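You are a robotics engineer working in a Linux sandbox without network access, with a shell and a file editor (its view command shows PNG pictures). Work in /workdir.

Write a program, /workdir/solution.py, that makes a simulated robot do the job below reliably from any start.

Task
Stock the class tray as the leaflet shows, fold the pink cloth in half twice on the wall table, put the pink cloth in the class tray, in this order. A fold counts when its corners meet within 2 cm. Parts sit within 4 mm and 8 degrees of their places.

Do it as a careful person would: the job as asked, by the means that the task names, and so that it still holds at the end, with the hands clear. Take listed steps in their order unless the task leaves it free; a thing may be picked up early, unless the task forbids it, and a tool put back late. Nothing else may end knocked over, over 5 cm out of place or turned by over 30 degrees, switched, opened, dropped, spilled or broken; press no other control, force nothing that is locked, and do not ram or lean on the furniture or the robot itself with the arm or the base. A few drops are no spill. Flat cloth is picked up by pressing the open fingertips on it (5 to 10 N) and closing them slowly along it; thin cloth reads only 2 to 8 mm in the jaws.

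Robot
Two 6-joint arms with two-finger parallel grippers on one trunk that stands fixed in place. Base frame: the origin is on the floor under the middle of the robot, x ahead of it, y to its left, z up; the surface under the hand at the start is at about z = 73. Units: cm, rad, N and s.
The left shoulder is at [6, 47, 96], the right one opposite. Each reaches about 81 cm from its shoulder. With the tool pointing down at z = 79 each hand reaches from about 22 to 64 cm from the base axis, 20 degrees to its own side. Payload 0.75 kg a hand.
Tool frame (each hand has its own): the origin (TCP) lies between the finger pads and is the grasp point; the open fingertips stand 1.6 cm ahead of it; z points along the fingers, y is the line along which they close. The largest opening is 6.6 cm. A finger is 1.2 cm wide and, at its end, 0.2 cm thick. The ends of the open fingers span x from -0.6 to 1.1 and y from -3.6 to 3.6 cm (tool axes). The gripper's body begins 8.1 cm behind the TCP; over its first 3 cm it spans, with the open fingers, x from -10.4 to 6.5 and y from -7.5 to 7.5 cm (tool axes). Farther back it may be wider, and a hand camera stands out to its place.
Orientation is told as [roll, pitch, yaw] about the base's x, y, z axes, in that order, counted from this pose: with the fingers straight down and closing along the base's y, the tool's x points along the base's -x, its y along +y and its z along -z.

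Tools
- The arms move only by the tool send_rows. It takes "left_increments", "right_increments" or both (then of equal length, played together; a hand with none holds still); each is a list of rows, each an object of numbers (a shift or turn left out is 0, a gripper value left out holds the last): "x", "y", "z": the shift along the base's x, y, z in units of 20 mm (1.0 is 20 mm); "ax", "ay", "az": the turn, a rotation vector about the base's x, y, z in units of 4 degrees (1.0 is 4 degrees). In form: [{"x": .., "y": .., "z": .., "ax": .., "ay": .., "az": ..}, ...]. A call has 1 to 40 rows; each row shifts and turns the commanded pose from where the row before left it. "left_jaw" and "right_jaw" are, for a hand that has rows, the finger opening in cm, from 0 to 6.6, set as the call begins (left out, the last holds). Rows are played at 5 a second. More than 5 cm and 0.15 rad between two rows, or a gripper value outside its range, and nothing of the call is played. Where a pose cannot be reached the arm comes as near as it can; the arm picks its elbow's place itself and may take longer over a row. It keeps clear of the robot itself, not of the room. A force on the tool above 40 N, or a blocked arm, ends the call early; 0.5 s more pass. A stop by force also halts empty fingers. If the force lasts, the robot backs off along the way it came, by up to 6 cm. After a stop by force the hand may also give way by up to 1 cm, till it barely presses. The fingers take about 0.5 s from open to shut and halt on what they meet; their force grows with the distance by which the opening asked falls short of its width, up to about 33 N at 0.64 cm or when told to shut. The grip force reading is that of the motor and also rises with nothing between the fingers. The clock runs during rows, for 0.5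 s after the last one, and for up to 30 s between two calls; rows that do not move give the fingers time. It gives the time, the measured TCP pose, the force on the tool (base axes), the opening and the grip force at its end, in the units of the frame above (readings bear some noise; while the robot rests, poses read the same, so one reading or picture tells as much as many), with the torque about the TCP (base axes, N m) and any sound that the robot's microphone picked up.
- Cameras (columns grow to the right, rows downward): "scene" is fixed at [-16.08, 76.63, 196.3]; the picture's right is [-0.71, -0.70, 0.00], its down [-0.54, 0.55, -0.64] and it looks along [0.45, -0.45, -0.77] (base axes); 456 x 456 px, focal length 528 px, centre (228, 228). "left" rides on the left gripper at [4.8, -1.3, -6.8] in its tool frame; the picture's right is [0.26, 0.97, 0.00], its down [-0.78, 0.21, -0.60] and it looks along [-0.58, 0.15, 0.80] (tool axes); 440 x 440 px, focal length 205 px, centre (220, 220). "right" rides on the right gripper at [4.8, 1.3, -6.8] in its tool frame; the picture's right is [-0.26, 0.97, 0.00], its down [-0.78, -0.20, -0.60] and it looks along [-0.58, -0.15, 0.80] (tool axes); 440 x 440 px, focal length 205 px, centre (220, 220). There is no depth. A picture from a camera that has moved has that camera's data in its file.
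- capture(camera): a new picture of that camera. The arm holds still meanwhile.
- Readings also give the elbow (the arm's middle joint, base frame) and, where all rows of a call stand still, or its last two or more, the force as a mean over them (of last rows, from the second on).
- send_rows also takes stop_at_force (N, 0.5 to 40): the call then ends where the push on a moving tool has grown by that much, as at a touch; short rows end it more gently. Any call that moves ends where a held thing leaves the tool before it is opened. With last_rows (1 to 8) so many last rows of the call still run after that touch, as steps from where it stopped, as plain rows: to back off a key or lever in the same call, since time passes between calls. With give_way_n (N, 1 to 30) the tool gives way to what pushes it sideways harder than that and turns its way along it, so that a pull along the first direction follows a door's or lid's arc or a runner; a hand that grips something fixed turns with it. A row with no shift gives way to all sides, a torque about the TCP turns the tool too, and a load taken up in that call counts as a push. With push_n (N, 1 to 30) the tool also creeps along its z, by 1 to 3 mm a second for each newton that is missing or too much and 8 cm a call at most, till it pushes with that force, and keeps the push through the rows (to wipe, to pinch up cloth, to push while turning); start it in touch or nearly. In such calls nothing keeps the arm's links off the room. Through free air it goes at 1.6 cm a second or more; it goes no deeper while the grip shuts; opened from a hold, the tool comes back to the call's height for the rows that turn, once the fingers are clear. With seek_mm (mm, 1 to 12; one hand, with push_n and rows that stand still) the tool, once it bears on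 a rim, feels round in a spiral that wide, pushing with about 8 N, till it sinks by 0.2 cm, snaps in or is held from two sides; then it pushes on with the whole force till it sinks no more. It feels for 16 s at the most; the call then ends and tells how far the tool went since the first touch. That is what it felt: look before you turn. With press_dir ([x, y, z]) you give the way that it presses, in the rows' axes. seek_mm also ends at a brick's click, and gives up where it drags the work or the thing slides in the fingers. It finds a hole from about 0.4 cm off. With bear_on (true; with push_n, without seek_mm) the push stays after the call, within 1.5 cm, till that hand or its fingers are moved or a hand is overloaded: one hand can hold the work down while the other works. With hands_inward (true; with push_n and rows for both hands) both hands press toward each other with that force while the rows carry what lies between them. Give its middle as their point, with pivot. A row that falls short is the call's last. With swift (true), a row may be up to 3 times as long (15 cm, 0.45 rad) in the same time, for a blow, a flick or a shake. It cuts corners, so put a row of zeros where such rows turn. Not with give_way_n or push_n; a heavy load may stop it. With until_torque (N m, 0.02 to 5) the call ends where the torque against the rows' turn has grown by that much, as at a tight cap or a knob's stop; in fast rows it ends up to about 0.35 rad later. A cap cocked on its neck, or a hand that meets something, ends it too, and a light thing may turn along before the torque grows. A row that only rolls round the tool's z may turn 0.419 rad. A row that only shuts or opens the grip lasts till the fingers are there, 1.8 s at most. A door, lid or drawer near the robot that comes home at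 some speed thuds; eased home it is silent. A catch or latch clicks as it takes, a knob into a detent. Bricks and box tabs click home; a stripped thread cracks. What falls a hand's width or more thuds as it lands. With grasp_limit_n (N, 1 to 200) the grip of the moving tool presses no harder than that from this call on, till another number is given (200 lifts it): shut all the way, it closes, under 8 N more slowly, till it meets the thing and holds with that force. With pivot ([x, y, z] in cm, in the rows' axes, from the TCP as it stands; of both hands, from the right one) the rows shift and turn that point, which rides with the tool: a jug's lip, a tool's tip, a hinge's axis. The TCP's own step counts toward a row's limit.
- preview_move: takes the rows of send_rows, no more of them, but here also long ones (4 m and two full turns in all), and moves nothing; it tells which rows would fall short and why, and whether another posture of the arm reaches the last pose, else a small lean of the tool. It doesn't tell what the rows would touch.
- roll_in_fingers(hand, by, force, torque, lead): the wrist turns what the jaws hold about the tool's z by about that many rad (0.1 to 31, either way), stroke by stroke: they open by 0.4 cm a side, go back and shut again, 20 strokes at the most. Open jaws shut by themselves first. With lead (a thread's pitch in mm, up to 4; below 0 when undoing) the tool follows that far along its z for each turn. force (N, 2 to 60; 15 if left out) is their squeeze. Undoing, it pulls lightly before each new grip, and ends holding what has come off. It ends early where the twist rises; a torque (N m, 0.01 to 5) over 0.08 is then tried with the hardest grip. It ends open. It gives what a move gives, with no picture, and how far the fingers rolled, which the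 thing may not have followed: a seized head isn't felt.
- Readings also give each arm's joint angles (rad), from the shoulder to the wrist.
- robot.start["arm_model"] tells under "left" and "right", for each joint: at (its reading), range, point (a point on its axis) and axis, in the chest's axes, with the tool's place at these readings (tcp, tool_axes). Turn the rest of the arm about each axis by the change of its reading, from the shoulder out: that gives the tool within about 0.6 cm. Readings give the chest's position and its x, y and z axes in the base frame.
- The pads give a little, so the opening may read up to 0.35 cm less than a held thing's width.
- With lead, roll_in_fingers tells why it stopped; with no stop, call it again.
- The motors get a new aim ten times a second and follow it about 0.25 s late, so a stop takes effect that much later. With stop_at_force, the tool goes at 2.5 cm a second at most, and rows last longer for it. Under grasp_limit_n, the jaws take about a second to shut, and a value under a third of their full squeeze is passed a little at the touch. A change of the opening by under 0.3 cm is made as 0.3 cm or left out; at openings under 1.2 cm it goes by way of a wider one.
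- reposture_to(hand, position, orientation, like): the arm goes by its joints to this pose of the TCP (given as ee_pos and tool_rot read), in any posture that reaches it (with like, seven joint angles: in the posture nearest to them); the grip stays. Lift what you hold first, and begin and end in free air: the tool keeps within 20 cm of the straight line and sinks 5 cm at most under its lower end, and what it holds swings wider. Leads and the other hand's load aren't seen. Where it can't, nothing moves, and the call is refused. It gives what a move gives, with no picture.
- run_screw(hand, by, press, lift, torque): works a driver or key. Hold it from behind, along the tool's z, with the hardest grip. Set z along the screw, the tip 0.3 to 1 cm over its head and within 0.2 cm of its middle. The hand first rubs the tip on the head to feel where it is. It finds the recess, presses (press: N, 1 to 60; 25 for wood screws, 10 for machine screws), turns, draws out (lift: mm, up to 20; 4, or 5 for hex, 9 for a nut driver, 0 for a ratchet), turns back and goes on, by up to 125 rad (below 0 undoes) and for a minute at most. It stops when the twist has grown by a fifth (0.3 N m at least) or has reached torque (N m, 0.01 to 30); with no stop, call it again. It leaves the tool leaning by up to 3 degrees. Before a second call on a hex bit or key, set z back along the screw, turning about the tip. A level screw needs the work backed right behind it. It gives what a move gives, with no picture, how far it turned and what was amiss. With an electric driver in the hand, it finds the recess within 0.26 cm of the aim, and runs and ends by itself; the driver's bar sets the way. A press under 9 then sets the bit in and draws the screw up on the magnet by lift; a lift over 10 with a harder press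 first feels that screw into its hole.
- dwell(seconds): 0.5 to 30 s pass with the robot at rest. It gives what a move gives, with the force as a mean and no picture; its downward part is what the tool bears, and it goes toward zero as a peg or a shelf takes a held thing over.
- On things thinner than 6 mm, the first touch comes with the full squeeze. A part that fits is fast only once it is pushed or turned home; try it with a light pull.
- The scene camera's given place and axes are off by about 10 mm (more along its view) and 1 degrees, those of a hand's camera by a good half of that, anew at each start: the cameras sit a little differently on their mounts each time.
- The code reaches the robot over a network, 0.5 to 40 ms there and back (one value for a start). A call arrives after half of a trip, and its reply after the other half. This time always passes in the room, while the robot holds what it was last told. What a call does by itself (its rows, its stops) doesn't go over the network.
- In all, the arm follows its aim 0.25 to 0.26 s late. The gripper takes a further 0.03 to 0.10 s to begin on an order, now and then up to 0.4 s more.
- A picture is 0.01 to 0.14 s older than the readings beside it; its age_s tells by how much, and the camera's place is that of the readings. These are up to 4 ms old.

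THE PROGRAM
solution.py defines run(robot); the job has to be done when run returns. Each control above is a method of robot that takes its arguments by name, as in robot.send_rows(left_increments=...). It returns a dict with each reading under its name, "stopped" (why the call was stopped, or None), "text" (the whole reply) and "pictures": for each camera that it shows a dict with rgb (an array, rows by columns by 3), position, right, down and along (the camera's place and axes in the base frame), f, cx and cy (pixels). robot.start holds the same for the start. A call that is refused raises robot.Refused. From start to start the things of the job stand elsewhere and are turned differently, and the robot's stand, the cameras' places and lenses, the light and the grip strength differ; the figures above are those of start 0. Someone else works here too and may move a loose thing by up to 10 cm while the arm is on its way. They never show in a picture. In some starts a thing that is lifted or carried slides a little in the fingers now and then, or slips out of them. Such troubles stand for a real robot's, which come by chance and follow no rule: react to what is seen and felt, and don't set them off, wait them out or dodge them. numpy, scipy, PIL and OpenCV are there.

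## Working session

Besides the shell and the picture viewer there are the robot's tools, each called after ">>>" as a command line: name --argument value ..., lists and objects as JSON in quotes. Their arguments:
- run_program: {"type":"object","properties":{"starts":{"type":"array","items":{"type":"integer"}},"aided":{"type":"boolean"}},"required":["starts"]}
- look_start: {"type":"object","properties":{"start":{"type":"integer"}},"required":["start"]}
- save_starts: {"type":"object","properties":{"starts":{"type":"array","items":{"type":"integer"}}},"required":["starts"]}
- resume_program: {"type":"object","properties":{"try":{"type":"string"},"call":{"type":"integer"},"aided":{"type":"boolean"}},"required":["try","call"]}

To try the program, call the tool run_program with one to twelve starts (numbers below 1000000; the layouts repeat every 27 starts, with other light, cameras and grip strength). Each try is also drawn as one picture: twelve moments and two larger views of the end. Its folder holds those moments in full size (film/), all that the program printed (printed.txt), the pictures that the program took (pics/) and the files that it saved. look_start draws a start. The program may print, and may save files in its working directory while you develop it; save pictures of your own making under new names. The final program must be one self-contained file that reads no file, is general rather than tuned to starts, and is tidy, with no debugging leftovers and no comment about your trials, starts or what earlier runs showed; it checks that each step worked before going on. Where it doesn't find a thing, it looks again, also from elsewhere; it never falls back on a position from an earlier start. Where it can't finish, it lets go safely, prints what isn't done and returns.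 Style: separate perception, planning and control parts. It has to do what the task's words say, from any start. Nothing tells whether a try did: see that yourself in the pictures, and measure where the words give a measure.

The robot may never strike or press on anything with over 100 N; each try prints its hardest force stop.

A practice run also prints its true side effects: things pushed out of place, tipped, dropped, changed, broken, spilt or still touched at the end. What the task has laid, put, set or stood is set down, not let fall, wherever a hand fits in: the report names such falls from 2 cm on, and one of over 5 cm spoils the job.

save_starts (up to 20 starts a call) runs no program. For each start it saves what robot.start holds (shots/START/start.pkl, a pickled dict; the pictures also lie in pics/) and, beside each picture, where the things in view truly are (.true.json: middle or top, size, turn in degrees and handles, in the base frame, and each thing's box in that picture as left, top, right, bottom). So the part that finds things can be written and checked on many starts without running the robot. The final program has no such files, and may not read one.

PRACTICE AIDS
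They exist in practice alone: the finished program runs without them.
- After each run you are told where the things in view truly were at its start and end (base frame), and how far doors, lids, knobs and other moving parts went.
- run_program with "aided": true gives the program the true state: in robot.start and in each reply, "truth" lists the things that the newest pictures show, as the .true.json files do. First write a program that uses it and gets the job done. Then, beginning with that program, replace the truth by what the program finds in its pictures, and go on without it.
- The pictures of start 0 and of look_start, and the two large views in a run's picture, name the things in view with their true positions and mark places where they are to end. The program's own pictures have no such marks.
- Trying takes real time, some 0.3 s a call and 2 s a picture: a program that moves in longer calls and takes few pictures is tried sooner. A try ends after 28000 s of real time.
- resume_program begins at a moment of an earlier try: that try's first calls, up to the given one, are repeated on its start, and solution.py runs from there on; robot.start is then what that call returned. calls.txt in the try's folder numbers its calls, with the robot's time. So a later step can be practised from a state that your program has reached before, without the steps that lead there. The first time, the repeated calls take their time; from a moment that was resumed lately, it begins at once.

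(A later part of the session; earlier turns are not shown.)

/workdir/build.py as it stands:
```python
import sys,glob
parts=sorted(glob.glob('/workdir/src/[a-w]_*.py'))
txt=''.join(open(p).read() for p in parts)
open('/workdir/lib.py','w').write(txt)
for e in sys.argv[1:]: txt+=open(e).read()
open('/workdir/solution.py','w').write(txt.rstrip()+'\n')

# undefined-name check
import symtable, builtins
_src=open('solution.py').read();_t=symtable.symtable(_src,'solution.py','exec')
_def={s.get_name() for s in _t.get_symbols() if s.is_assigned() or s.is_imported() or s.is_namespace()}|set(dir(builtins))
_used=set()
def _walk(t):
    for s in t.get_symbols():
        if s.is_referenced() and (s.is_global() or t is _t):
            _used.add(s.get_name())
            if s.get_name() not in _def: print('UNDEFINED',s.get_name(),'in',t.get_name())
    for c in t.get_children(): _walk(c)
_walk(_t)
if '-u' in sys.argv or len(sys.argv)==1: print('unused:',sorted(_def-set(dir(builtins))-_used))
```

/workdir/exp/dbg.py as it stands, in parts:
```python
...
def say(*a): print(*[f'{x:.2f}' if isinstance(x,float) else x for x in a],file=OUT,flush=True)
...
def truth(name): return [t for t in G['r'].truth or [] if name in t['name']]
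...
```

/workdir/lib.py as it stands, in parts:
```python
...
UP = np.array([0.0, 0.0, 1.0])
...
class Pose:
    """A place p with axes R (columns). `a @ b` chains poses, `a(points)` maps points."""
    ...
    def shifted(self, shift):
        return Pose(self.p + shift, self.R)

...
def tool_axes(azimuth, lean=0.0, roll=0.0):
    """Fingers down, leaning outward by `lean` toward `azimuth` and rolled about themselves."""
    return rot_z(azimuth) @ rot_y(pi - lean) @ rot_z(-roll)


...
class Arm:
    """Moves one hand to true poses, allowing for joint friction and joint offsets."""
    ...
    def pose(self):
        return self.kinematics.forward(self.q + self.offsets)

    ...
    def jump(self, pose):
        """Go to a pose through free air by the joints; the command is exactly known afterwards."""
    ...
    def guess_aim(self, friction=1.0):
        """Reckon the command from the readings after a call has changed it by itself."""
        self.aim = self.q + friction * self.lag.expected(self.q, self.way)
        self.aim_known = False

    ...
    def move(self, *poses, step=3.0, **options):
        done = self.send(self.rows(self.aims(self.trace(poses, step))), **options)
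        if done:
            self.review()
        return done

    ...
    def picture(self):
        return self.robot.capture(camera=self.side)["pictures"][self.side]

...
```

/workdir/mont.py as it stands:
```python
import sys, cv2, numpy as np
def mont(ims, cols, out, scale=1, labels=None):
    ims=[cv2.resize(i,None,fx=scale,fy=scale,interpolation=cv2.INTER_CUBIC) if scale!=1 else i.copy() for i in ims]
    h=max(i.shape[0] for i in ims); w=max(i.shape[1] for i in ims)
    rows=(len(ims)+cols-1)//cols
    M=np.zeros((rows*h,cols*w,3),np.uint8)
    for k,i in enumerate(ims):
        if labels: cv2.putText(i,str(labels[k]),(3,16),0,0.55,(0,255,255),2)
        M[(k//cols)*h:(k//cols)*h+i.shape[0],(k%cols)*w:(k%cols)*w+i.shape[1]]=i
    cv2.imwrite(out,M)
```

```bash
cd /workdir && cat md.py vz.py; python md.py 052_start3 3 600 149 151 216 2>&1 | tail -2; for s in 0 1 6 7 11; do echo == $s; grep -E "TROUBLE|FAILED|DONE|PECK|STOP|Error|^end" runs/052_start$s/out.txt | cut -c1-110 | awk '{ if ($1=="PECK") printf "%s:%s ", $2, ($0 ~ /IN/ ? "IN":"x"); else if ($1=="DONE") print $1,$2,$3,$4,$5; else print }'; done
```

```text
import sys,glob,cv2,numpy as np
from mont import mont
# md.py run cols size n1 n2 ...  (crop: c0 c1 c2 c3 through env)
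import os
run,cols,size=sys.argv[1],int(sys.argv[2]),int(sys.argv[3]);ims=[];L=[]
crop=list(map(int,os.environ.get('CROP','0 880 0 880').split()))
for n in sys.argv[4:]:
    r=run
    if ':' in n: r,n=n.split(':')
    im=cv2.imread(f'runs/{r}/d{int(n):04d}.jpg')[crop[0]:crop[1],crop[2]:crop[3]];ims.append(cv2.resize(im,None,fx=size/im.shape[1],fy=size/im.shape[1],interpolation=cv2.INTER_AREA));L.append(n)
mont(ims,cols,'v/m.png',1,L)
import sys,pickle,cv2,numpy as np
from lib import *
from mont import mont
def load(run,n):
    d=pickle.load(open(f'runs/{run}/v{int(n):04d}.pkl','rb'))
    v=View.__new__(View);v.rgb=d['rgb'].astype(np.float32);v.camera=Pose(*d['cam']);v.tool=Pose(*d['tool']);v.free=d['free'];v.f=d['f'];v.centre=np.array([219.5,219.5])
    c,ce,ax=d['part'];p=replace([p for p in leaflet_parts() if p.colour==c][0],centre=ce,axis=ax)
    return v,p,d['tag']
def crop(v,p,size=500,draw=True,margin=0.6):
    u=v.project(p.hull(margin));lo,hi=u.min(0),u.max(0);c=(lo+hi)/2;h=(hi-lo).max()/2;s=size/2/h
    M=np.array([[-s,0,size/2+s*c[0]],[0,-s,size/2+s*c[1]]])
    im=cv2.warpAffine(np.clip(v.rgb,0,255)[...,::-1].astype(np.uint8),M,(size,size),flags=cv2.INTER_CUBIC)
    if draw:
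        for q in v.project(part_outline(p,v.camera.p)[0]):
            cv2.circle(im,tuple(np.round((M@np.r_[q,1])*4).astype(int).tolist()),5,(0,255,0),-1,cv2.LINE_AA,2)
    return im
if __name__=='__main__':
    ims=[];L=[]
    for a in sys.argv[3:]:
        r,n=a.split(':');v,p,t=load(r,n);ims.append(crop(v,p,int(sys.argv[2])));L.append(a)
    mont(ims,int(sys.argv[1]),'v/m.png',1,L)
== 0
pot:IN DONE purple pot 94 106.80
pot:IN DONE brown pot 133 154.60
spool:IN DONE green spool 169 199.50
spool:IN DONE white spool 209 253.10
TROUBLE 239 red spool the tray is nowhere to be seen
spool:x spool:x spool:x spool:x spool:x spool:x spool:x spool:x TROUBLE 413 red spool the tray is nowhere to be seen
spool:IN     try: S.stock(p);say('DONE',p,robot.n,robot.t,[t.get('corners') for t in truth('cloth')])
TypeError: 'NoneType' object is not callable
end 486 599.00 810.66 26.07
== 1
pot:IN DONE purple pot 92 111.00
pot:IN DONE brown pot 123 155.10
spool:IN DONE green spool 156 202.60
TROUBLE 180 white spool the fingers missed the white spool
TROUBLE 198 white spool the fingers missed the white spool
TROUBLE 228 white spool the white spool is not where it was
TROUBLE 256 white spool the white spool is not where it was
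TROUBLE 268 white spool the white spool is not where it was
TROUBLE 280 white spool the white spool is not where it was
FAILED white spool the white spool is not where it was
TROUBLE 300 red spool the red spool is not where it was
TROUBLE 330 red spool the red spool is not where it was
TROUBLE 350 red spool the red spool is not where it was
TROUBLE 370 red spool the red spool is not where it was
TROUBLE 390 red spool the red spool is not where it was
TROUBLE 410 red spool the red spool is not where it was
FAILED red spool the red spool is not where it was
TROUBLE 419 yellow spool the fingers missed the yellow spool
TROUBLE 437 yellow spool the fingers missed the yellow spool
TROUBLE 451 yellow spool the yellow spool is not where it was
FAILED yellow spool the yellow spool is nowhere to be seen
TROUBLE 525 grey spool the grey spool is not where it was
FAILED grey spool the grey spool is nowhere to be seen
TROUBLE 605 black tube the black tube is not where it was
TROUBLE 668 black tube no hand can get at the black tube
TROUBLE 676 black tube no hand can get at the black tube
TROUBLE 684 black tube no hand can get at the black tube
TROUBLE 692 black tube no hand can get at the black tube
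TROUBLE 700 black tube no hand can get at the black tube
FAILED black tube no hand can get at the black tube
TROUBLE 703 orange tube the orange tube is not where it was
FAILED orange tube the orange tube is nowhere to be seen
TROUBLE 791 cream tube the cream tube is not where it was
TROUBLE 855 cream tube no hand can get at the cream tube
TROUBLE 888 cream tube no hand can get at the cream tube
TROUBLE 921 cream tube no hand can get at the cream tube
TROUBLE 954 cream tube no hand can get at the cream tube
TROUBLE 987 cream tube no hand can get at the cream tube
FAILED cream tube no hand can get at the cream tube
TROUBLE 989 pink tube the pink tube is not where it was
TROUBLE 1050 pink tube no hand can get at the pink tube
TROUBLE 1076 pink tube no hand can get at the pink tube
TROUBLE 1101 pink tube no hand can get at the pink tube
TROUBLE 1126 pink tube no hand can get at the pink tube
TROUBLE 1151 pink tube no hand can get at the pink tube
FAILED pink tube no hand can get at the pink tube
end 1151 1047.60 1382.09 37.85
== 6
pot:IN DONE purple pot 96 131.70
pot:IN DONE brown pot 128 185.60
spool:IN DONE green spool 166 244.20
spool:IN TROUBLE 207 white spool the white spool did not go home
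TROUBLE 219 white spool the white spool is not where it was
TROUBLE 249 white spool the white spool is not where it was
TROUBLE 290 white spool no hand can get at the white spool
TROUBLE 298 white spool no hand can get at the white spool
TROUBLE 306 white spool no hand can get at the white spool
FAILED white spool no hand can get at the white spool
TROUBLE 326 red spool the red spool is not where it was
TROUBLE 359 red spool the red spool is not where it was
TROUBLE 371 red spool the red spool is not where it was
TROUBLE 388 red spool the red spool is not where it was
TROUBLE 421 red spool the red spool is not where it was
TROUBLE 454 red spool the red spool is not where it was
FAILED red spool the red spool is not where it was
TROUBLE 474 yellow spool the yellow spool is not where it was
TROUBLE 502 yellow spool the yellow spool is not where it was
TROUBLE 532 yellow spool the yellow spool is not where it was
TROUBLE 564 yellow spool the yellow spool is not where it was
TROUBLE 593 yellow spool the yellow spool is not where it was
TROUBLE 623 yellow spool the yellow spool is not where it was
FAILED yellow spool the yellow spool is not where it was
TROUBLE 643 grey spool the grey spool is not where it was
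TROUBLE 681 grey spool the grey spool is not where it was
TROUBLE 719 grey spool the grey spool is not where it was
TROUBLE 760 grey spool the grey spool is not where it was
TROUBLE 805 grey spool the grey spool is not where it was
TROUBLE 858 grey spool the grey spool is not where it was
FAILED grey spool the grey spool is not where it was
TROUBLE 881 black tube the black tube is not where it was
STOP 961 stopped in row 11 (right hand): the arm was blocked; the commanded pose is now the measured one
FAILED black tube the right hand was stopped on its way
TROUBLE 984 orange tube the orange tube is not where it was
STOP 989 stopped in row 2 (right hand): the arm was blocked (arm near the robot's body); the commanded pose is
FAILED orange tube the right hand was stopped on its way
TROUBLE 1010 cream tube the cream tube is not where it was
STOP 1021 stopped in row 4 (right hand): the arm was blocked (arm near the robot's body); the commanded pose i
FAILED cream tube the right hand was stopped on its way
TROUBLE 1045 pink tube the pink tube is not where it was
STOP 1059 stopped in row 40 (right hand): the arm was blocked; the commanded pose is now the measured one
FAILED pink tube the right hand was stopped on its way
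end 1059 1236.30 1532.15 88.09
== 7
pot:IN DONE purple pot 96 115.60
pot:IN DONE brown pot 126 163.20
TROUBLE 145 green spool the green spool is not where it was
spool:IN DONE green spool 174 238.30
spool:IN DONE white spool 207 286.40
TROUBLE 226 red spool the red spool is not where it was
TROUBLE 249 red spool the tray is nowhere to be seen
TROUBLE 282 red spool the tray is nowhere to be seen
TROUBLE 315 red spool the tray is nowhere to be seen
TROUBLE 348 red spool the tray is nowhere to be seen
TROUBLE 381 red spool the tray is nowhere to be seen
FAILED red spool the tray is nowhere to be seen
TROUBLE 412 yellow spool the tray is nowhere to be seen
spool:IN DONE yellow spool 444 642.80
TROUBLE 474 grey spool the tray is nowhere to be seen
TROUBLE 507 grey spool the tray is nowhere to be seen
TROUBLE 531 grey spool the tray is nowhere to be seen
TROUBLE 565 grey spool the tray is nowhere to be seen
TROUBLE 591 grey spool the tray is nowhere to be seen
TROUBLE 624 grey spool the tray is nowhere to be seen
FAILED grey spool the tray is nowhere to be seen
tube:IN DONE black tube 669 940.60
tube:x tube:x tube:x tube:IN DONE orange tube 733 1005.20
TROUBLE 760 cream tube the fingers missed the cream tube
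TROUBLE 797 cream tube the cream tube is not where it was
TROUBLE 811 cream tube the cream tube is not where it was
TROUBLE 843 cream tube the cream tube is not where it was
TROUBLE 875 cream tube the cream tube is not where it was
STOP 896 stopped in row 6 (right hand): the force on the tool passed its limit at 40 N (the readings are from 
FAILED cream tube the left hand was stopped on its way
STOP 916 stopped in row 2 (right hand): the force on the tool passed its limit at 40 N (the readings are from 
TROUBLE 916 pink tube the right hand was stopped on its way
STOP 918 stopped in row 5 (left hand): the force on the tool passed its limit at 40 N (the readings are from a
STOP 922 stopped in row 2 (right hand): the force on the tool passed its limit at 40 N (the readings are from 
FAILED pink tube the right hand was stopped on its way
end 922 1264.80 1471.13 53.68
== 11
pot:IN DONE purple pot 91 110.50
pot:IN DONE brown pot 124 155.80
spool:x spool:x spool:x spool:x spool:x spool:x spool:x spool:x spool:x spool:x spool:IN DONE green spool 213 265.10
spool:IN DONE white spool 247 317.90
TROUBLE 275 red spool the tray is nowhere to be seen
TROUBLE 309 red spool the tray is nowhere to be seen
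spool:x spool:x spool:IN DONE red spool 350 463.60
spool:IN DONE yellow spool 386 517.20
TROUBLE 415 grey spool the tray is nowhere to be seen
TROUBLE 449 grey spool the tray is nowhere to be seen
TROUBLE 482 grey spool the tray is nowhere to be seen
TROUBLE 515 grey spool the tray is nowhere to be seen
TROUBLE 549 grey spool the tray is nowhere to be seen
TROUBLE 581 grey spool the tray is nowhere to be seen
FAILED grey spool the tray is nowhere to be seen
tube:IN DONE black tube 618 820.90
tube:IN DONE orange tube 651 867.70
tube:IN DONE cream tube 688 918.60
tube:IN DONE pink tube 721 961.70
end 721 961.70 1237.33 39.42
```

View /workdir/v/m.png

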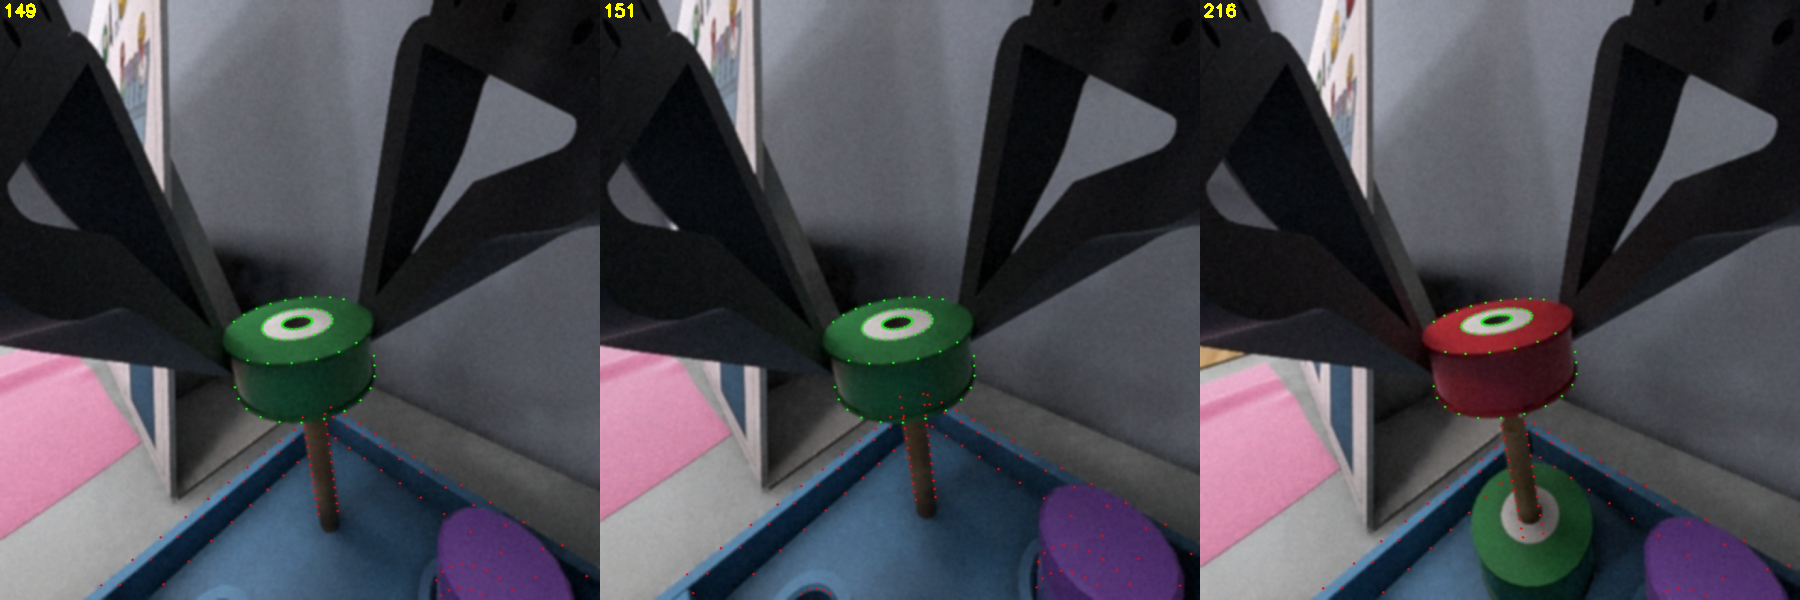

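```bash
cd /workdir && awk '/DONE green/{f=1} f{print; n++} n>34{exit}' runs/052_start1/out.txt | cut -c1-160; echo; awk '/DONE green/{f=1} f{print; n++} n>44{exit}' runs/052_start6/out.txt | cut -c1-160;  echo; awk '/DONE brown/{f=1} f{print; n++} n>18{exit}' runs/052_start7/out.txt | cut -c1-160
```

```text
DONE green spool 156 202.60 [[[46.5, -12.0, 73.1], [66.0, -12.5, 73.1], [58.6, 19.2, 73.1], [36.6, 3.4, 73.1]]]
pick left white spool [53.54 51.85 73.97] [-0. -0.  1.] cost 0.8 lean 20 az 50 open 6.6
  158 sight [53.65 51.67 73.95] fit 0.69 t-e [ 0.15  0.23 -0.05] 0
  160 sight [53.66 51.68 73.92] fit 0.65 t-e [ 0.14  0.22 -0.02] 0
  at [0.06 0.02 0.12]
  width 4.48 32.80
  166 held [41.48  0.1  76.51] fit 0.64 0.14 [ 0.51 -0.    1.2 ] t-e [ 0.42  0.   -0.31] 1
  down [ 0.15 -0.18  0.23] [ 7.6 -9.4  0.7]
pick right white spool [41.68 -0.11 74.02] [0. 0. 1.] cost 7.9 lean 40 az 90 open 6.6
  174 sight [41.69 -0.04 74.09] fit 0.63 t-e [ 0.41 -0.06 -0.09] 2
  176 sight [41.86 -0.04 74.05] fit 0.62 t-e [ 0.24 -0.06 -0.05] 2
  at [-0.99  0.59  1.05]
  width 1.57 33.30
TROUBLE 180 white spool the fingers missed the white spool
  searched white spool [41.68 -0.11 74.02] [42.95 -0.41 73.83]
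pick right white spool [42.95 -0.41 73.83] [-0.01 -0.04  1.  ] cost 7.1 lean 37 az 80 open 6.6
  192 sight [42.91 -0.31 73.89] fit 0.63 t-e [ 0.19 -0.09  0.01] 0
  194 sight [42.8  -0.39 73.87] fit 0.62 t-e [ 0.3  -0.01  0.03] 0
  at [-0.74 -0.1  -0.17]
  width 1.72 33.70
TROUBLE 198 white spool the fingers missed the white spool
  searched white spool [42.95 -0.41 73.83] None
  searched white spool [43.8 -5.2 73. ] None
  searched white spool [43.8 14.8 73. ] [42.45 -0.36 73.82]
pick right white spool [42.45 -0.36 73.82] [-0.05  0.1   0.99] cost 6.4 lean 30 az 73 open 6.6
  228 sight [42.45 -0.36 73.82] fit 0.34 t-e [0.15 0.46 1.38] 90
TROUBLE 228 white spool the white spool is not where it was
  searched white spool [42.45 -0.36 73.82] None
  searched white spool [43.8 -5.2 73. ] None
  searched white spool [43.8 14.8 73. ] [41.91  0.04 73.91]
pick right white spool [41.91  0.04 73.91] [-0.1  -0.03  0.99] cost 7.6 lean 41 az 19 open 6.6
  256 sight [41.91  0.04 73.91] fit 0.28 t-e [0.69 0.06 1.29] 90
TROUBLE 256 white spool the white spool is not where it was
  searched white spool [41.91  0.04 73.91] [41.59  0.2  74.34]
pick right white spool [41.59  0.2  74.34] [-0.03  0.02  1.  ] cost 8.5 lean 39 az 88 open 6.6

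DONE green spool 166 244.20 [[[40.1, -17.4, 73.1], [58.8, -15.7, 73.1], [49.4, 14.3, 73.1], [27.3, -2.8, 73.1]]]
pick left white spool [40.62 46.17 73.94] [-0.    0.11  0.99] cost 0.7 lean 4 az 89 open 6.6
  168 sight [40.52 46.25 74.07] fit 0.68 t-e [ 0.38 -0.25  0.13] 9
  170 sight [40.52 46.31 74.05] fit 0.66 t-e [ 0.38 -0.31  0.15] 9
  at [-0.07  0.07 -0.03]
  width 4.52 32.60
  176 held [35.2  -0.01 76.38] fit 0.56 0.07 [ 0.46 -0.04  0.94] t-e [ 0.3  -0.09  0.02] 3
  down [0.14 0.04 0.26] [ 5.5 -6.8 -1.1]
pick right white spool [35.64  0.01 74.02] [-0. -0.  1.] cost 4.6 lean 15 az 60 open 6.6
  183 sight [35.67  0.2  73.84] fit 0.69 t-e [ 0.23 -0.3   0.16] 1
  185 sight [35.65  0.19 73.77] fit 0.64 t-e [ 0.25 -0.29  0.23] 1
  at [0.12 0.43 0.12]
  width 4.41 33.20
insert white spool cost 3.7 lean 18 az -43 open 5.4
  192 held [ 40.32 -28.11  82.51] fit 0.41 0.07 [0.79 0.04 1.15] t-e [-0.02 -0.29  0.09] 5
    REL spool [0.01 0.15 0.24] [54.3, -35.0] 96.00 0.74
insert white spool cost 3.5 lean 18 az -37 open 5.4
  miss [-0.36 -0.38  1.63] lean 1.93 tray 0.74
  194 held [ 40.22 -28.7   81.53] fit 0.54 0.07 [ 0.82 -0.01  1.11] t-e [ 0.08 -0.3   0.17] 4
    REL spool [-0.05  0.17  0.42] [54.3, -35.0] 96.00 0.76
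  miss [-0.2   0.22  0.58] lean 2.77 tray 0.76
  196 held [ 40.4  -28.81  81.67] fit 0.58 0.02 [ 0.82 -0.03  1.12] t-e [ 0.1  -0.29  0.13] 2
    REL spool [-0.1   0.17  0.36] [54.3, -35.0] 96.00 0.75
  miss [-0.33  0.34  0.72] lean 2.10 tray 0.75
  198 held [ 40.33 -28.9   81.61] fit 0.58 0.01 [ 0.82 -0.03  1.11] t-e [ 0.07 -0.2   0.09] 2
    REL spool [-0.05  0.09  0.35] [54.3, -35.0] 96.00 0.75
  miss [-0.31  0.39  0.63] lean 2.33 tray 0.75
  200 held [ 40.35 -28.81  81.75] fit 0.58 0.00 [ 0.82 -0.03  1.11] t-e [ 0.05 -0.29  0.15] 2
    REL spool [-0.01  0.14  0.43] [54.3, -35.0] 96.00 0.75
  PECK spool -0.03 [-1.03  0.61 -0.74] IN [3.6 1.2 7. ]
  lower [-2.31  1.28  3.05] [ 1.5 -3.4  9.7]
  lower [-2.27  1.31  1.6 ] [ 0.9 -3.8 11.6]
  lower [-2.73  0.8   1.54] [ 0.  -9.6 18.8]
  207 seated [ 39.83 -28.22  74.67] fit 0.19 [-0.03  0.06  0.04] 0.00 t-e [2.07 1.22 1.73] 47
    REL spool [-2.29 -1.18  1.96] [54.0, -34.7] 96.00 0.68
TROUBLE 207 white spool the white spool did not go home
  searched white spool [ 40.56 -28.37  83.83] [ 43.34 -25.98  74.4 ]
pick right white spool [ 43.34 -25.98  74.4 ] [0.05 0.11 0.99] cost 6.8 lean 13 az -167 open 6.6
  219 sight [ 43.34 -25.98  74.4 ] fit 0.26 t-e [-1.44 -1.02  2.  ] 47
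TROUBLE 219 white spool the white spool is not where it was
  searched white spool [ 43.34 -25.98  74.4 ] None
  searched white spool [ 39. -35.  73.] [ 42.5  -27.    74.55]
pick right white spool [ 42.5  -27.    74.55] [-0.11  0.02  0.99] cost 7.2 lean 11 az -0 open 6.6
  245 sight [ 42.09 -27.03  74.82] fit 0.39 t-e [-0.19  0.03  1.58] 47
  249 sight [ 42.09 -27.03  74.82] fit 0.39 t-e [-0.19  0.03  1.58] 47

DONE brown pot 126 163.20 [[[28.8, -6.6, 73.1], [56.5, -5.4, 73.1], [56.0, 26.7, 73.1], [28.1, 26.6, 73.1]]]
pick left green spool [43.27 40.54 74.37] [ 0.   -0.02  1.  ] cost 0.7 lean 10 az -13 open 6.6
  128 sight [43.29 40.46 74.52] fit 0.89 t-e [-0.79  0.34 -0.02] 0
  130 sight [43.3  40.47 74.53] fit 0.90 t-e [-0.8   0.33 -0.03] 0
  at [-0.1  -0.09 -0.08]
  width 4.28 25.10
  136 held [32.71 -0.   75.48] fit 0.92 1.03 [0.5  0.   2.35] t-e [-0.21  0.3  -0.18] 1
  down [ 0.02 -0.09  0.31] [ 3.1 -6.8  0.4]
pick right green spool [32.74  0.15 74.02] [ 0. -0.  1.] cost 14.2 lean 40 az -0 open 6.6
  143 sight [32.03  2.78 73.98] fit 0.93 t-e [ 0.47 -2.38  0.02] 1
pick right green spool [32.03  2.78 73.98] [ 0.02 -0.06  1.  ] cost 13.5 lean 44 az 110 open 6.6
  145 sight [32.03  2.78 73.98] fit 0.93 t-e [ 0.47 -2.38  0.02] 1
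TROUBLE 145 green spool the green spool is not where it was
  searched green spool [32.03  2.78 73.98] [32.77  0.06 73.85]
pick right green spool [32.77  0.06 73.85] [0.   0.02 1.  ] cost 11.5 lean 39 az 121 open 6.6
  157 sight [32.48  0.47 74.02] fit 0.92 t-e [ 0.02 -0.07 -0.02] 1
  159 sight [32.43  0.48 74.  ] fit 0.90 t-e [ 0.07 -0.08 -0.  ] 1
  at [-0.    0.02 -0.  ]
  width 4.28 24.60
```

```bash
cd /workdir && for s in 1 6; do awk '/DONE brown/{f=1} f{print; n++} n>19{exit}' runs/052_start$s/out.txt | cut -c1-160; done; grep DONE runs/052_start11/out.txt | cut -c1-140; ls runs/052_start1/d01[345]*.jpg runs/052_start6/d01[345]*.jpg | xargs -n1 basename | tr '\n' ' '
```

```text
DONE brown pot 123 155.10 [[[38.4, -13.7, 73.1], [66.2, -11.8, 73.3], [64.8, 20.3, 73.1], [36.9, 19.8, 73.1]]]
pick left green spool [35.45 43.49 74.35] [-0.16  0.01  0.99] cost 1.6 lean 12 az -93 open 6.6
  125 sight [35.56 43.57 74.44] fit 0.98 t-e [ 0.24 -0.07 -0.14] 12
  127 sight [35.57 43.51 74.39] fit 0.95 t-e [ 0.23 -0.01 -0.09] 12
  at [0.09 0.03 0.03]
  width 4.33 32.80
  134 held [41.46  0.2  76.58] fit 0.91 0.11 [ 0.15 -0.    1.28] t-e [ 0.44 -0.   -0.28] 1
  down [-0.04 -0.01  0.32] [ 7.1 -8.7 -1.4]
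pick right green spool [41.47  0.08 74.02] [-0.  0.  1.] cost 11.3 lean 45 az 90 open 6.6
  141 sight [41.53  0.24 74.1 ] fit 0.97 t-e [ 0.37 -0.14 -0.1 ] 0
  143 sight [41.63  0.21 74.03] fit 0.91 t-e [ 0.27 -0.11 -0.03] 0
  at [ 0.03 -0.08 -0.07]
  width 4.35 33.30
insert green spool cost 9.3 lean 44 az 10 open 5.4
  148 held [ 70.99 -22.6   82.52] fit 0.97 0.01 [0.47 0.   1.19] t-e [ 0.11 -0.2   0.08] 2
    REL spool [-0.07 -0.04  0.31] [58.0, -30.9] -89.00 0.87
insert green spool cost 9.2 lean 44 az 9 open 5.4
  miss [-0.24  0.15  1.59] lean 1.23 tray 0.87
  150 held [ 71.07 -22.76  81.78] fit 0.97 0.00 [0.47 0.   1.19] t-e [ 0.13 -0.24  0.12] 3
    REL spool [-0.17 -0.    0.27] [58.0, -30.9] -89.00 0.91
DONE brown pot 128 185.60 [[[31.7, -15.2, 73.1], [59.4, -14.6, 73.1], [59.6, 17.5, 73.1], [31.8, 18.0, 73.1]]]
pick left green spool [30.81 22.94 74.13] [-0.02 -0.1   0.99] cost 0.3 lean 4 az -101 open 6.6
  130 sight [30.75 22.89 74.16] fit 0.91 t-e [ 0.35 -0.09  0.04] 8
  132 sight [30.76 22.87 74.14] fit 0.92 t-e [ 0.34 -0.07  0.06] 8
  at [-0.15  0.03 -0.05]
  width 4.49 32.90
  138 held [35.35 -0.06 76.39] fit 0.90 0.03 [0.34 0.02 0.86] t-e [ 0.25 -0.04  0.11] 1
  down [ 0.01 -0.06  0.18] [ 4.4 -7.9 -0.8]
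pick right green spool [35.49 -0.09 74.02] [-0.  0.  1.] cost 4.6 lean 15 az 60 open 6.6
  145 sight [35.36  0.06 73.84] fit 0.98 t-e [ 0.24 -0.26  0.16] 0
  147 sight [35.37  0.05 73.78] fit 0.96 t-e [ 0.23 -0.25  0.22] 0
  at [-0.02  0.   -0.05]
  width 4.41 33.30
insert green spool cost 4.4 lean 15 az -42 open 5.4
  152 held [ 41.17 -44.05  82.55] fit 0.92 0.06 [0.28 0.   1.09] t-e [ 0.03 -0.05  0.15] 1
    REL spool [-0.15  0.05  0.4 ] [54.1, -35.1] 96.00 0.82
insert green spool cost 4.3 lean 15 az -44 open 5.4
  miss [ 0.35 -0.28  1.57] lean 0.66 tray 0.82
  154 held [ 41.47 -44.23  81.87] fit 0.91 0.02 [0.29 0.   1.07] t-e [ 0.03 -0.07  0.13] 4
    REL spool [-0.14  0.06  0.36] [54.1, -35.1] 96.00 0.83
DONE purple pot 91 110.50 [[[31.8, -9.1, 73.1], [59.3, -6.2, 73.1], [56.8, 25.8, 73.1], [29.0, 24.0, 73.1]]]
DONE brown pot 124 155.80 [[[31.8, -9.1, 73.1], [59.3, -6.2, 73.1], [56.8, 25.8, 73.1], [29.0, 24.0, 73.1]]]
DONE green spool 213 265.10 [[[44.1, -12.9, 74.5], [63.1, -10.9, 73.1], [50.7, 18.1, 73.1], [36.2, -3.5, 73.1]]]
DONE white spool 247 317.90 [[[44.0, -12.9, 74.4], [63.1, -10.9, 73.1], [50.7, 18.1, 73.1], [36.0, -3.4, 73.1]]]
DONE red spool 350 463.60 [[[62.4, -16.3, 75.8], [62.6, -8.8, 73.1], [45.9, -8.3, 73.5], [38.8, -31.4, 74.0]]]
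DONE yellow spool 386 517.20 [[[62.4, -16.3, 75.8], [62.6, -8.8, 73.1], [45.9, -8.3, 73.5], [38.8, -31.4, 74.0]]]
DONE black tube 618 820.90 [[[51.7, -25.0, 75.0], [62.6, -8.8, 73.1], [45.9, -8.3, 73.5], [39.0, -31.4, 74.0]]]
DONE orange tube 651 867.70 [[[51.7, -25.0, 75.0], [62.6, -8.8, 73.1], [45.9, -8.3, 73.5], [39.0, -31.4, 74.0]]]
DONE cream tube 688 918.60 [[[51.7, -25.0, 75.0], [62.6, -8.8, 73.1], [45.9, -8.3, 73.5], [39.0, -31.4, 74.0]]]
DONE pink tube 721 961.70 [[[51.7, -25.0, 75.0], [62.6, -8.8, 73.1], [45.9, -8.3, 73.5], [39.0, -31.4, 74.0]]]
d0134.jpg d0141.jpg d0143.jpg d0148.jpg d0150.jpg d0156.jpg d0158.jpg d0130.jpg d0132.jpg d0138.jpg d0145.jpg d0147.jpg d0152.jpg d0154.jpg d0156.jpg 
```

```bash
cd /workdir && python md.py 052_start1 4 450 134 141 143 148 052_start6:138 052_start6:145 052_start6:147 052_start6:152
```

```text
(no output)
```

View /workdir/v/m.png

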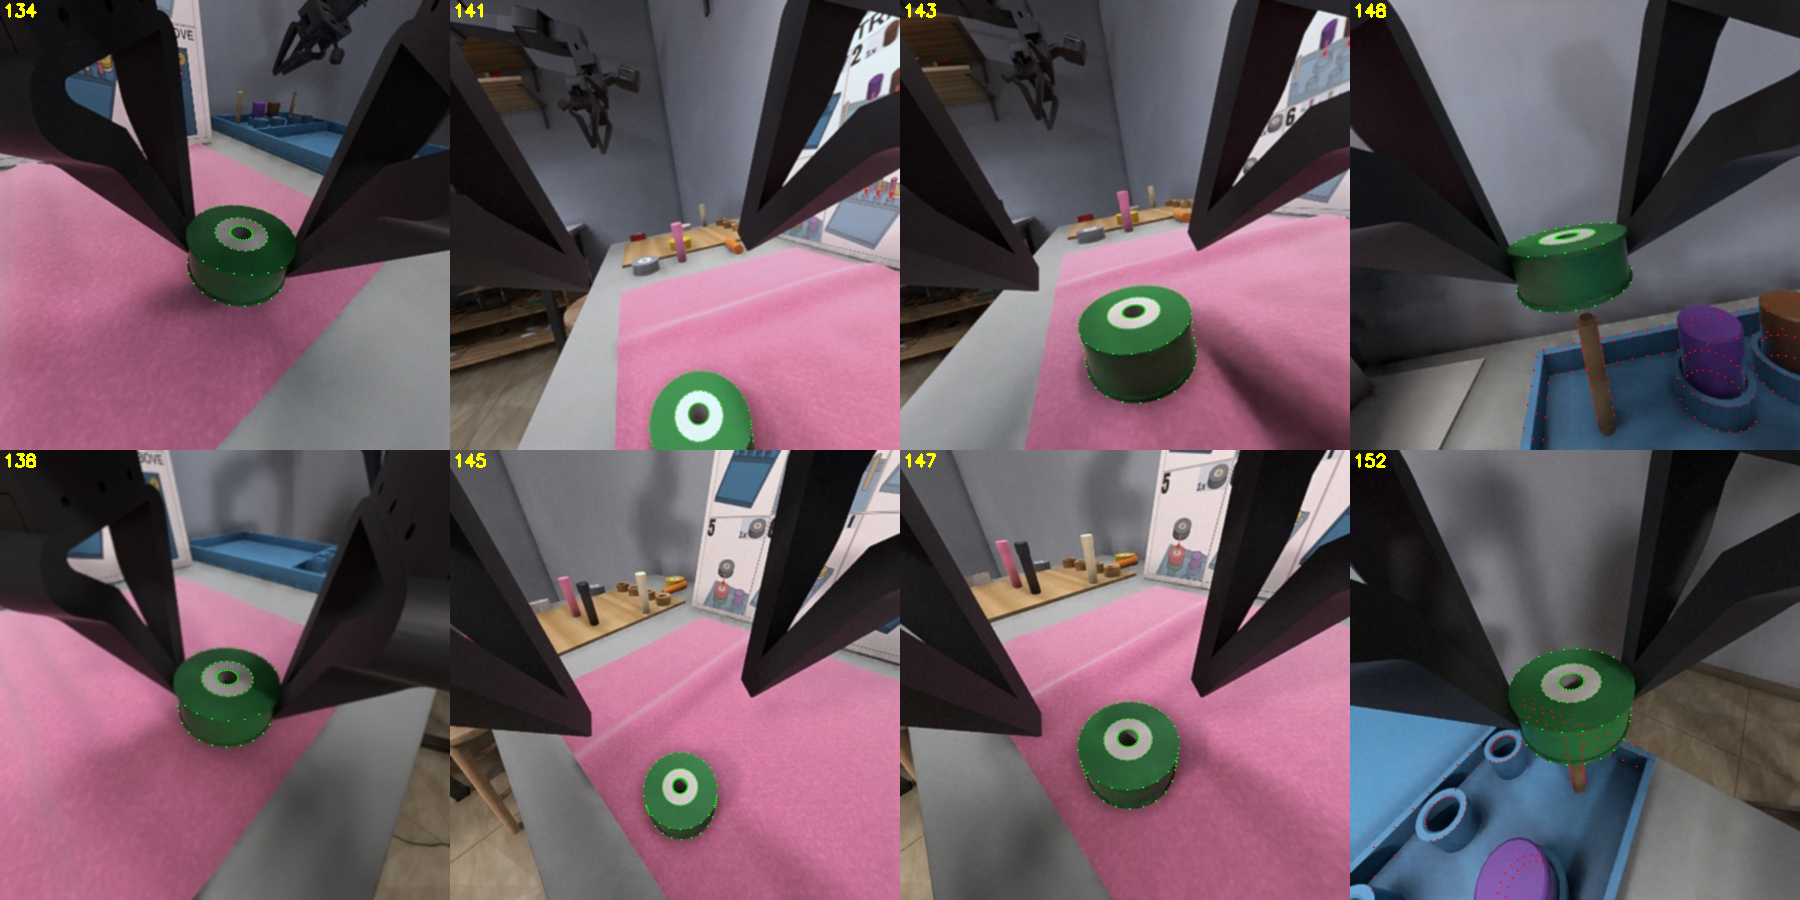

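```bash
cd /workdir && grep -A1 "  at " runs/052_start11/out.txt | head -24 | grep -v '^--' | paste - - ; sed -n 140,154p runs/052_start6/calls.txt | cut -c1-150; ls runs/052_start6; cat exp/common.py | head -30; cat mont.py
```

```text
  at [ 0.01 -0.07 -0.07]	  width 2.53 33.80
  at [ 0.05  0.05 -0.07]	  width 2.43 33.40
  at [-0.06 -0.02 -0.01]	  width 2.46 33.40
  at [0.02 0.06 0.08]	  width 2.46 32.40
  at [-0.09 -0.09 -0.  ]	  width 4.48 33.10
  at [ 0.02 -0.02  0.13]	  width 4.35 33.00
  at [0.01 0.02 0.01]	  width 4.38 33.30
  at [-0.05 -0.04 -0.02]	  width 4.38 33.00
140 202.2 s send_rows
141 203.6 s send_rows
142 205.3 s send_rows
143 212.0 s send_rows
144 220.1 s send_rows
145 220.1 s capture
146 221.5 s send_rows
147 221.5 s capture
148 222.8 s send_rows
149 224.3 s send_rows
150 225.7 s send_rows
151 230.2 s send_rows
152 230.2 s capture
153 231.2 s send_rows
154 231.2 s capture
calls.txt
d0062.jpg
d0064.jpg
d0070.jpg
d0077.jpg
d0079.jpg
d0084.jpg
d0087.jpg
d0090.jpg
d0092.jpg
d0096.jpg
d0098.jpg
d0100.jpg
d0106.jpg
d0113.jpg
d0115.jpg
d0122.jpg
d0124.jpg
d0128.jpg
d0130.jpg
d0132.jpg
d0138.jpg
d0145.jpg
d0147.jpg
d0152.jpg
d0154.jpg
d0156.jpg
d0166.jpg
d0168.jpg
d0170.jpg
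d0176.jpg
d0183.jpg
d0185.jpg
d0192.jpg
d0194.jpg
d0196.jpg
d0198.jpg
d0200.jpg
d0207.jpg
d0211.jpg
d0213.jpg
d0215.jpg
d0217.jpg
d0219.jpg
d0222.jpg
d0225.jpg
d0228.jpg
d0231.jpg
d0234.jpg
d0236.jpg
d0239.jpg
d0242.jpg
d0245.jpg
d0249.jpg
d0251.jpg
d0253.jpg
d0255.jpg
d0257.jpg
d0259.jpg
d0261.jpg
d0263.jpg
d0265.jpg
d0267.jpg
d0269.jpg
d0271.jpg
d0273.jpg
d0276.jpg
d0278.jpg
d0280.jpg
d0282.jpg
d0284.jpg
d0286.jpg
d0288.jpg
d0290.jpg
d0292.jpg
d0294.jpg
d0296.jpg
d0298.jpg
d0300.jpg
d0302.jpg
d0304.jpg
d0306.jpg
d0308.jpg
d0310.jpg
d0316.jpg
d0323.jpg
d0326.jpg
d0328.jpg
d0331.jpg
d0333.jpg
d0335.jpg
d0337.jpg
d0339.jpg
d0341.jpg
d0343.jpg
d0346.jpg
d0349.jpg
d0352.jpg
d0355.jpg
d0359.jpg
d0362.jpg
d0364.jpg
d0366.jpg
d0368.jpg
d0371.jpg
d0375.jpg
d0378.jpg
d0381.jpg
d0385.jpg
d0388.jpg
d0390.jpg
d0392.jpg
d0394.jpg
d0396.jpg
d0398.jpg
d0400.jpg
d0402.jpg
d0404.jpg
d0408.jpg
d0411.jpg
d0413.jpg
d0417.jpg
d0421.jpg
d0423.jpg
d0425.jpg
d0427.jpg
d0429.jpg
d0431.jpg
d0433.jpg
d0435.jpg
d0437.jpg
d0440.jpg
d0443.jpg
d0446.jpg
d0449.jpg
d0454.jpg
d0456.jpg
d0458.jpg
d0464.jpg
d0474.jpg
d0477.jpg
d0479.jpg
d0481.jpg
d0483.jpg
d0485.jpg
d0487.jpg
d0489.jpg
d0491.jpg
d0493.jpg
d0495.jpg
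d0497.jpg
d0499.jpg
d0502.jpg
d0505.jpg
d0507.jpg
d0510.jpg
d0512.jpg
d0514.jpg
d0516.jpg
d0518.jpg
d0520.jpg
d0522.jpg
d0524.jpg
d0526.jpg
d0528.jpg
d0532.jpg
d0535.jpg
d0538.jpg
d0540.jpg
d0542.jpg
d0545.jpg
d0547.jpg
d0550.jpg
d0552.jpg
d0554.jpg
d0556.jpg
d0558.jpg
d0560.jpg
d0564.jpg
d0567.jpg
d0569.jpg
d0571.jpg
d0573.jpg
d0575.jpg
d0577.jpg
d0579.jpg
d0581.jpg
d0583.jpg
d0585.jpg
d0587.jpg
d0589.jpg
d0593.jpg
d0595.jpg
d0597.jpg
d0599.jpg
d0601.jpg
d0603.jpg
d0605.jpg
d0607.jpg
d0609.jpg
d0611.jpg
d0613.jpg
d0615.jpg
d0617.jpg
d0621.jpg
d0623.jpg
d0625.jpg
d0627.jpg
d0633.jpg
d0643.jpg
d0646.jpg
d0648.jpg
d0651.jpg
d0655.jpg
d0659.jpg
d0662.jpg
d0665.jpg
d0668.jpg
d0670.jpg
d0672.jpg
d0674.jpg
d0676.jpg
d0681.jpg
d0685.jpg
d0688.jpg
d0691.jpg
d0694.jpg
d0697.jpg
d0700.jpg
d0704.jpg
d0707.jpg
d0709.jpg
d0711.jpg
d0713.jpg
d0715.jpg
d0719.jpg
d0722.jpg
d0728.jpg
d0731.jpg
d0734.jpg
d0737.jpg
d0740.jpg
d0743.jpg
d0746.jpg
d0748.jpg
d0750.jpg
d0752.jpg
d0754.jpg
d0760.jpg
d0766.jpg
d0769.jpg
d0773.jpg
d0777.jpg
d0781.jpg
d0785.jpg
d0788.jpg
d0792.jpg
d0794.jpg
d0796.jpg
d0798.jpg
d0800.jpg
d0805.jpg
d0809.jpg
d0814.jpg
d0818.jpg
d0824.jpg
d0829.jpg
d0835.jpg
d0841.jpg
d0845.jpg
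d0847.jpg
d0849.jpg
d0851.jpg
d0853.jpg
d0858.jpg
d0860.jpg
d0862.jpg
d0870.jpg
d0881.jpg
d0895.jpg
d0899.jpg
d0905.jpg
d0909.jpg
d0913.jpg
d0916.jpg
d0920.jpg
d0924.jpg
d0926.jpg
d0928.jpg
d0930.jpg
d0932.jpg
d0937.jpg
d0941.jpg
d0946.jpg
d0951.jpg
d0953.jpg
d0955.jpg
d0957.jpg
d0959.jpg
d0963.jpg
d0965.jpg
d0973.jpg
d0984.jpg
d0991.jpg
d0993.jpg
d1001.jpg
d1010.jpg
d1017.jpg
d1023.jpg
d1025.jpg
d1033.jpg
d1045.jpg
d1052.jpg
d1057.jpg
film
film.png
out.txt
pics
printed.txt
solution.py
v0062.pkl
v0064.pkl
v0070.pkl
v0077.pkl
v0079.pkl
v0084.pkl
v0087.pkl
v0090.pkl
v0092.pkl
v0096.pkl
v0098.pkl
v0100.pkl
v0106.pkl
v0113.pkl
v0115.pkl
v0122.pkl
v0124.pkl
v0128.pkl
v0130.pkl
v0132.pkl
v0138.pkl
v0145.pkl
v0147.pkl
v0152.pkl
v0154.pkl
v0156.pkl
v0166.pkl
v0168.pkl
v0170.pkl
v0176.pkl
v0183.pkl
v0185.pkl
v0192.pkl
v0194.pkl
v0196.pkl
v0198.pkl
v0200.pkl
v0207.pkl
v0211.pkl
v0213.pkl
v0215.pkl
v0217.pkl
v0219.pkl
v0222.pkl
v0225.pkl
v0228.pkl
v0231.pkl
v0234.pkl
v0236.pkl
v0239.pkl
v0242.pkl
v0245.pkl
v0249.pkl
v0251.pkl
v0253.pkl
v0255.pkl
v0257.pkl
v0259.pkl
v0261.pkl
v0263.pkl
v0265.pkl
v0267.pkl
v0269.pkl
v0271.pkl
v0273.pkl
v0276.pkl
v0278.pkl
v0280.pkl
v0282.pkl
v0284.pkl
v0286.pkl
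v0288.pkl
v0290.pkl
v0292.pkl
v0294.pkl
v0296.pkl
v0298.pkl
v0300.pkl
v0302.pkl
v0304.pkl
v0306.pkl
v0308.pkl
v0310.pkl
v0316.pkl
v0323.pkl
v0326.pkl
v0328.pkl
v0331.pkl
v0333.pkl
v0335.pkl
v0337.pkl
v0339.pkl
v0341.pkl
v0343.pkl
v0346.pkl
v0349.pkl
v0352.pkl
v0355.pkl
v0359.pkl
v0362.pkl
v0364.pkl
v0366.pkl
v0368.pkl
v0371.pkl
v0375.pkl
v0378.pkl
v0381.pkl
v0385.pkl
v0388.pkl
v0390.pkl
v0392.pkl
v0394.pkl
v0396.pkl
v0398.pkl
v0400.pkl
v0402.pkl
v0404.pkl
v0408.pkl
v0411.pkl
v0413.pkl
v0417.pkl
v0421.pkl
v0423.pkl
v0425.pkl
v0427.pkl
v0429.pkl
v0431.pkl
v0433.pkl
v0435.pkl
v0437.pkl
v0440.pkl
v0443.pkl
v0446.pkl
v0449.pkl
v0454.pkl
v0456.pkl
v0458.pkl
v0464.pkl
v0474.pkl
v0477.pkl
v0479.pkl
v0481.pkl
v0483.pkl
v0485.pkl
v0487.pkl
v0489.pkl
v0491.pkl
v0493.pkl
v0495.pkl
v0497.pkl
v0499.pkl
v0502.pkl
v0505.pkl
v0507.pkl
v0510.pkl
v0512.pkl
v0514.pkl
v0516.pkl
v0518.pkl
v0520.pkl
v0522.pkl
v0524.pkl
v0526.pkl
v0528.pkl
v0532.pkl
v0535.pkl
v0538.pkl
v0540.pkl
v0542.pkl
v0545.pkl
v0547.pkl
v0550.pkl
v0552.pkl
v0554.pkl
v0556.pkl
v0558.pkl
v0560.pkl
v0564.pkl
v0567.pkl
v0569.pkl
v0571.pkl
v0573.pkl
v0575.pkl
v0577.pkl
v0579.pkl
v0581.pkl
v0583.pkl
v0585.pkl
v0587.pkl
v0589.pkl
v0593.pkl
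v0595.pkl
v0597.pkl
v0599.pkl
v0601.pkl
v0603.pkl
v0605.pkl
v0607.pkl
v0609.pkl
v0611.pkl
v0613.pkl
v0615.pkl
v0617.pkl
v0621.pkl
v0623.pkl
v0625.pkl
v0627.pkl
v0633.pkl
v0643.pkl
v0646.pkl
v0648.pkl
v0651.pkl
v0655.pkl
v0659.pkl
v0662.pkl
v0665.pkl
v0668.pkl
v0670.pkl
v0672.pkl
v0674.pkl
v0676.pkl
v0681.pkl
v0685.pkl
v0688.pkl
v0691.pkl
v0694.pkl
v0697.pkl
v0700.pkl
v0704.pkl
v0707.pkl
v0709.pkl
v0711.pkl
v0713.pkl
v0715.pkl
v0719.pkl
v0722.pkl
v0728.pkl
v0731.pkl
v0734.pkl
v0737.pkl
v0740.pkl
v0743.pkl
v0746.pkl
v0748.pkl
v0750.pkl
v0752.pkl
v0754.pkl
v0760.pkl
v0766.pkl
v0769.pkl
v0773.pkl
v0777.pkl
v0781.pkl
v0785.pkl
v0788.pkl
v0792.pkl
v0794.pkl
v0796.pkl
v0798.pkl
v0800.pkl
v0805.pkl
v0809.pkl
v0814.pkl
v0818.pkl
v0824.pkl
v0829.pkl
v0835.pkl
v0841.pkl
v0845.pkl
v0847.pkl
v0849.pkl
v0851.pkl
v0853.pkl
v0858.pkl
v0860.pkl
v0862.pkl
v0870.pkl
v0881.pkl
v0895.pkl
v0899.pkl
v0905.pkl
v0909.pkl
v0913.pkl
v0916.pkl
v0920.pkl
v0924.pkl
v0926.pkl
v0928.pkl
v0930.pkl
v0932.pkl
v0937.pkl
v0941.pkl
v0946.pkl
v0951.pkl
v0953.pkl
v0955.pkl
v0957.pkl
v0959.pkl
v0963.pkl
v0965.pkl
v0973.pkl
v0984.pkl
v0991.pkl
v0993.pkl
v1001.pkl
v1010.pkl
v1017.pkl
v1023.pkl
v1025.pkl
v1033.pkl
v1045.pkl
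v1052.pkl
v1057.pkl
import pickle,os,time
np.set_printoptions(precision=2,suppress=True,linewidth=170)
LOG=[];OUT=open('out.txt','w')
def say(*a): print(*a,file=OUT,flush=True)
class Rec:
    def __init__(s,robot): s.r=robot; s.start=robot.start; s.Refused=robot.Refused; s.last=robot.start; s.truth=robot.start.get('truth'); s.tag=''; s.n=0
    def __getattr__(s,name):
        def call(**k):
            r=getattr(s.r,name)(**k); s.n+=1
            if name=='capture':
                (c,p),=r['pictures'].items(); s.truth=r.get('truth')
                LOG.append(dict(p,cam=c,tag=s.tag,n=s.n,truth=s.truth,state={k:v for k,v in s.last.items() if k not in('pictures','truth','text')}))
            else:
                s.last=r
                if r.get('stopped'): say('STOP',s.n,r['stopped'][:200])
            return r
        return call
def save(**k): pickle.dump(dict(caps=LOG,**k),open('log.pkl','wb'))
def lookpose(arm,x,y,z,daz=0,lean=0,roll=0):
    az=bearing(np.array([x,y,0])-arm.kinematics.shoulder)
    return Pose([x,y,z],tool_axes(az+radians(daz),radians(lean),radians(roll)))
def park(a): a.move(Pose([32,-45*a.kinematics.sign,98],tool_axes(0)),step=4)
def calibrate(robot):
    L,R=Arm(robot,'left'),Arm(robot,'right');cs=[]
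    for a in(L,R): a.jump(Pose([32,-45*a.kinematics.sign,100],tool_axes(0)))
    robot.tag='cloth'
    for a in(L,R):
        s=a.kinematics.sign;P=[];T=[];Q=[]
        for x,y,z,daz,lean,roll in [(32,-14,100,0,0,-20),(36,-4,102,0,10,-55),(42,2,100,0,25,-20),(45,0,96,-35,25,35),(40,-8,90,30,10,-70),(38,-12,90,0,-10,20),(28,-20,88,0,25,0)]:
            a.move(lookpose(a,x,y*s,z,daz*s,lean,roll*s)); P.append(a.picture());T.append(a.read);Q.append(a.q)
import sys, cv2, numpy as np
def mont(ims, cols, out, scale=1, labels=None):
    ims=[cv2.resize(i,None,fx=scale,fy=scale,interpolation=cv2.INTER_CUBIC) if scale!=1 else i.copy() for i in ims]
    h=max(i.shape[0] for i in ims); w=max(i.shape[1] for i in ims)
    rows=(len(ims)+cols-1)//cols
    M=np.zeros((rows*h,cols*w,3),np.uint8)
    for k,i in enumerate(ims):
        if labels: cv2.putText(i,str(labels[k]),(3,16),0,0.55,(0,255,255),2)
        M[(k//cols)*h:(k//cols)*h+i.shape[0],(k%cols)*w:(k%cols)*w+i.shape[1]]=i
    cv2.imwrite(out,M)
```

```bash
cd /workdir && cat > exp/x1.py <<'E'
def go(robot):
    L,R=Arm(robot,'left'),Arm(robot,'right')
    L.jump(Pose([33,14,81],tool_axes(radians(-80),radians(40))));R.guess_aim()
    for k,dz in enumerate((0,1.5,1.5,3)):
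        if dz: R.move(R.pose.shifted(dz*UP),step=1.2)
        for a in (L,R):
            p=a.picture();cv2.imwrite(f'x{k}{a.side}.png',p['rgb'][::-1,::-1,::-1])
        say(R.pose.p,R.width,[(t['centre'],t.get('tilt')) for t in truth('spool') if abs(t['centre'][1])<5])
E
python build.py exp/dbg.py exp/x1.py
```

```text
(no output)
```

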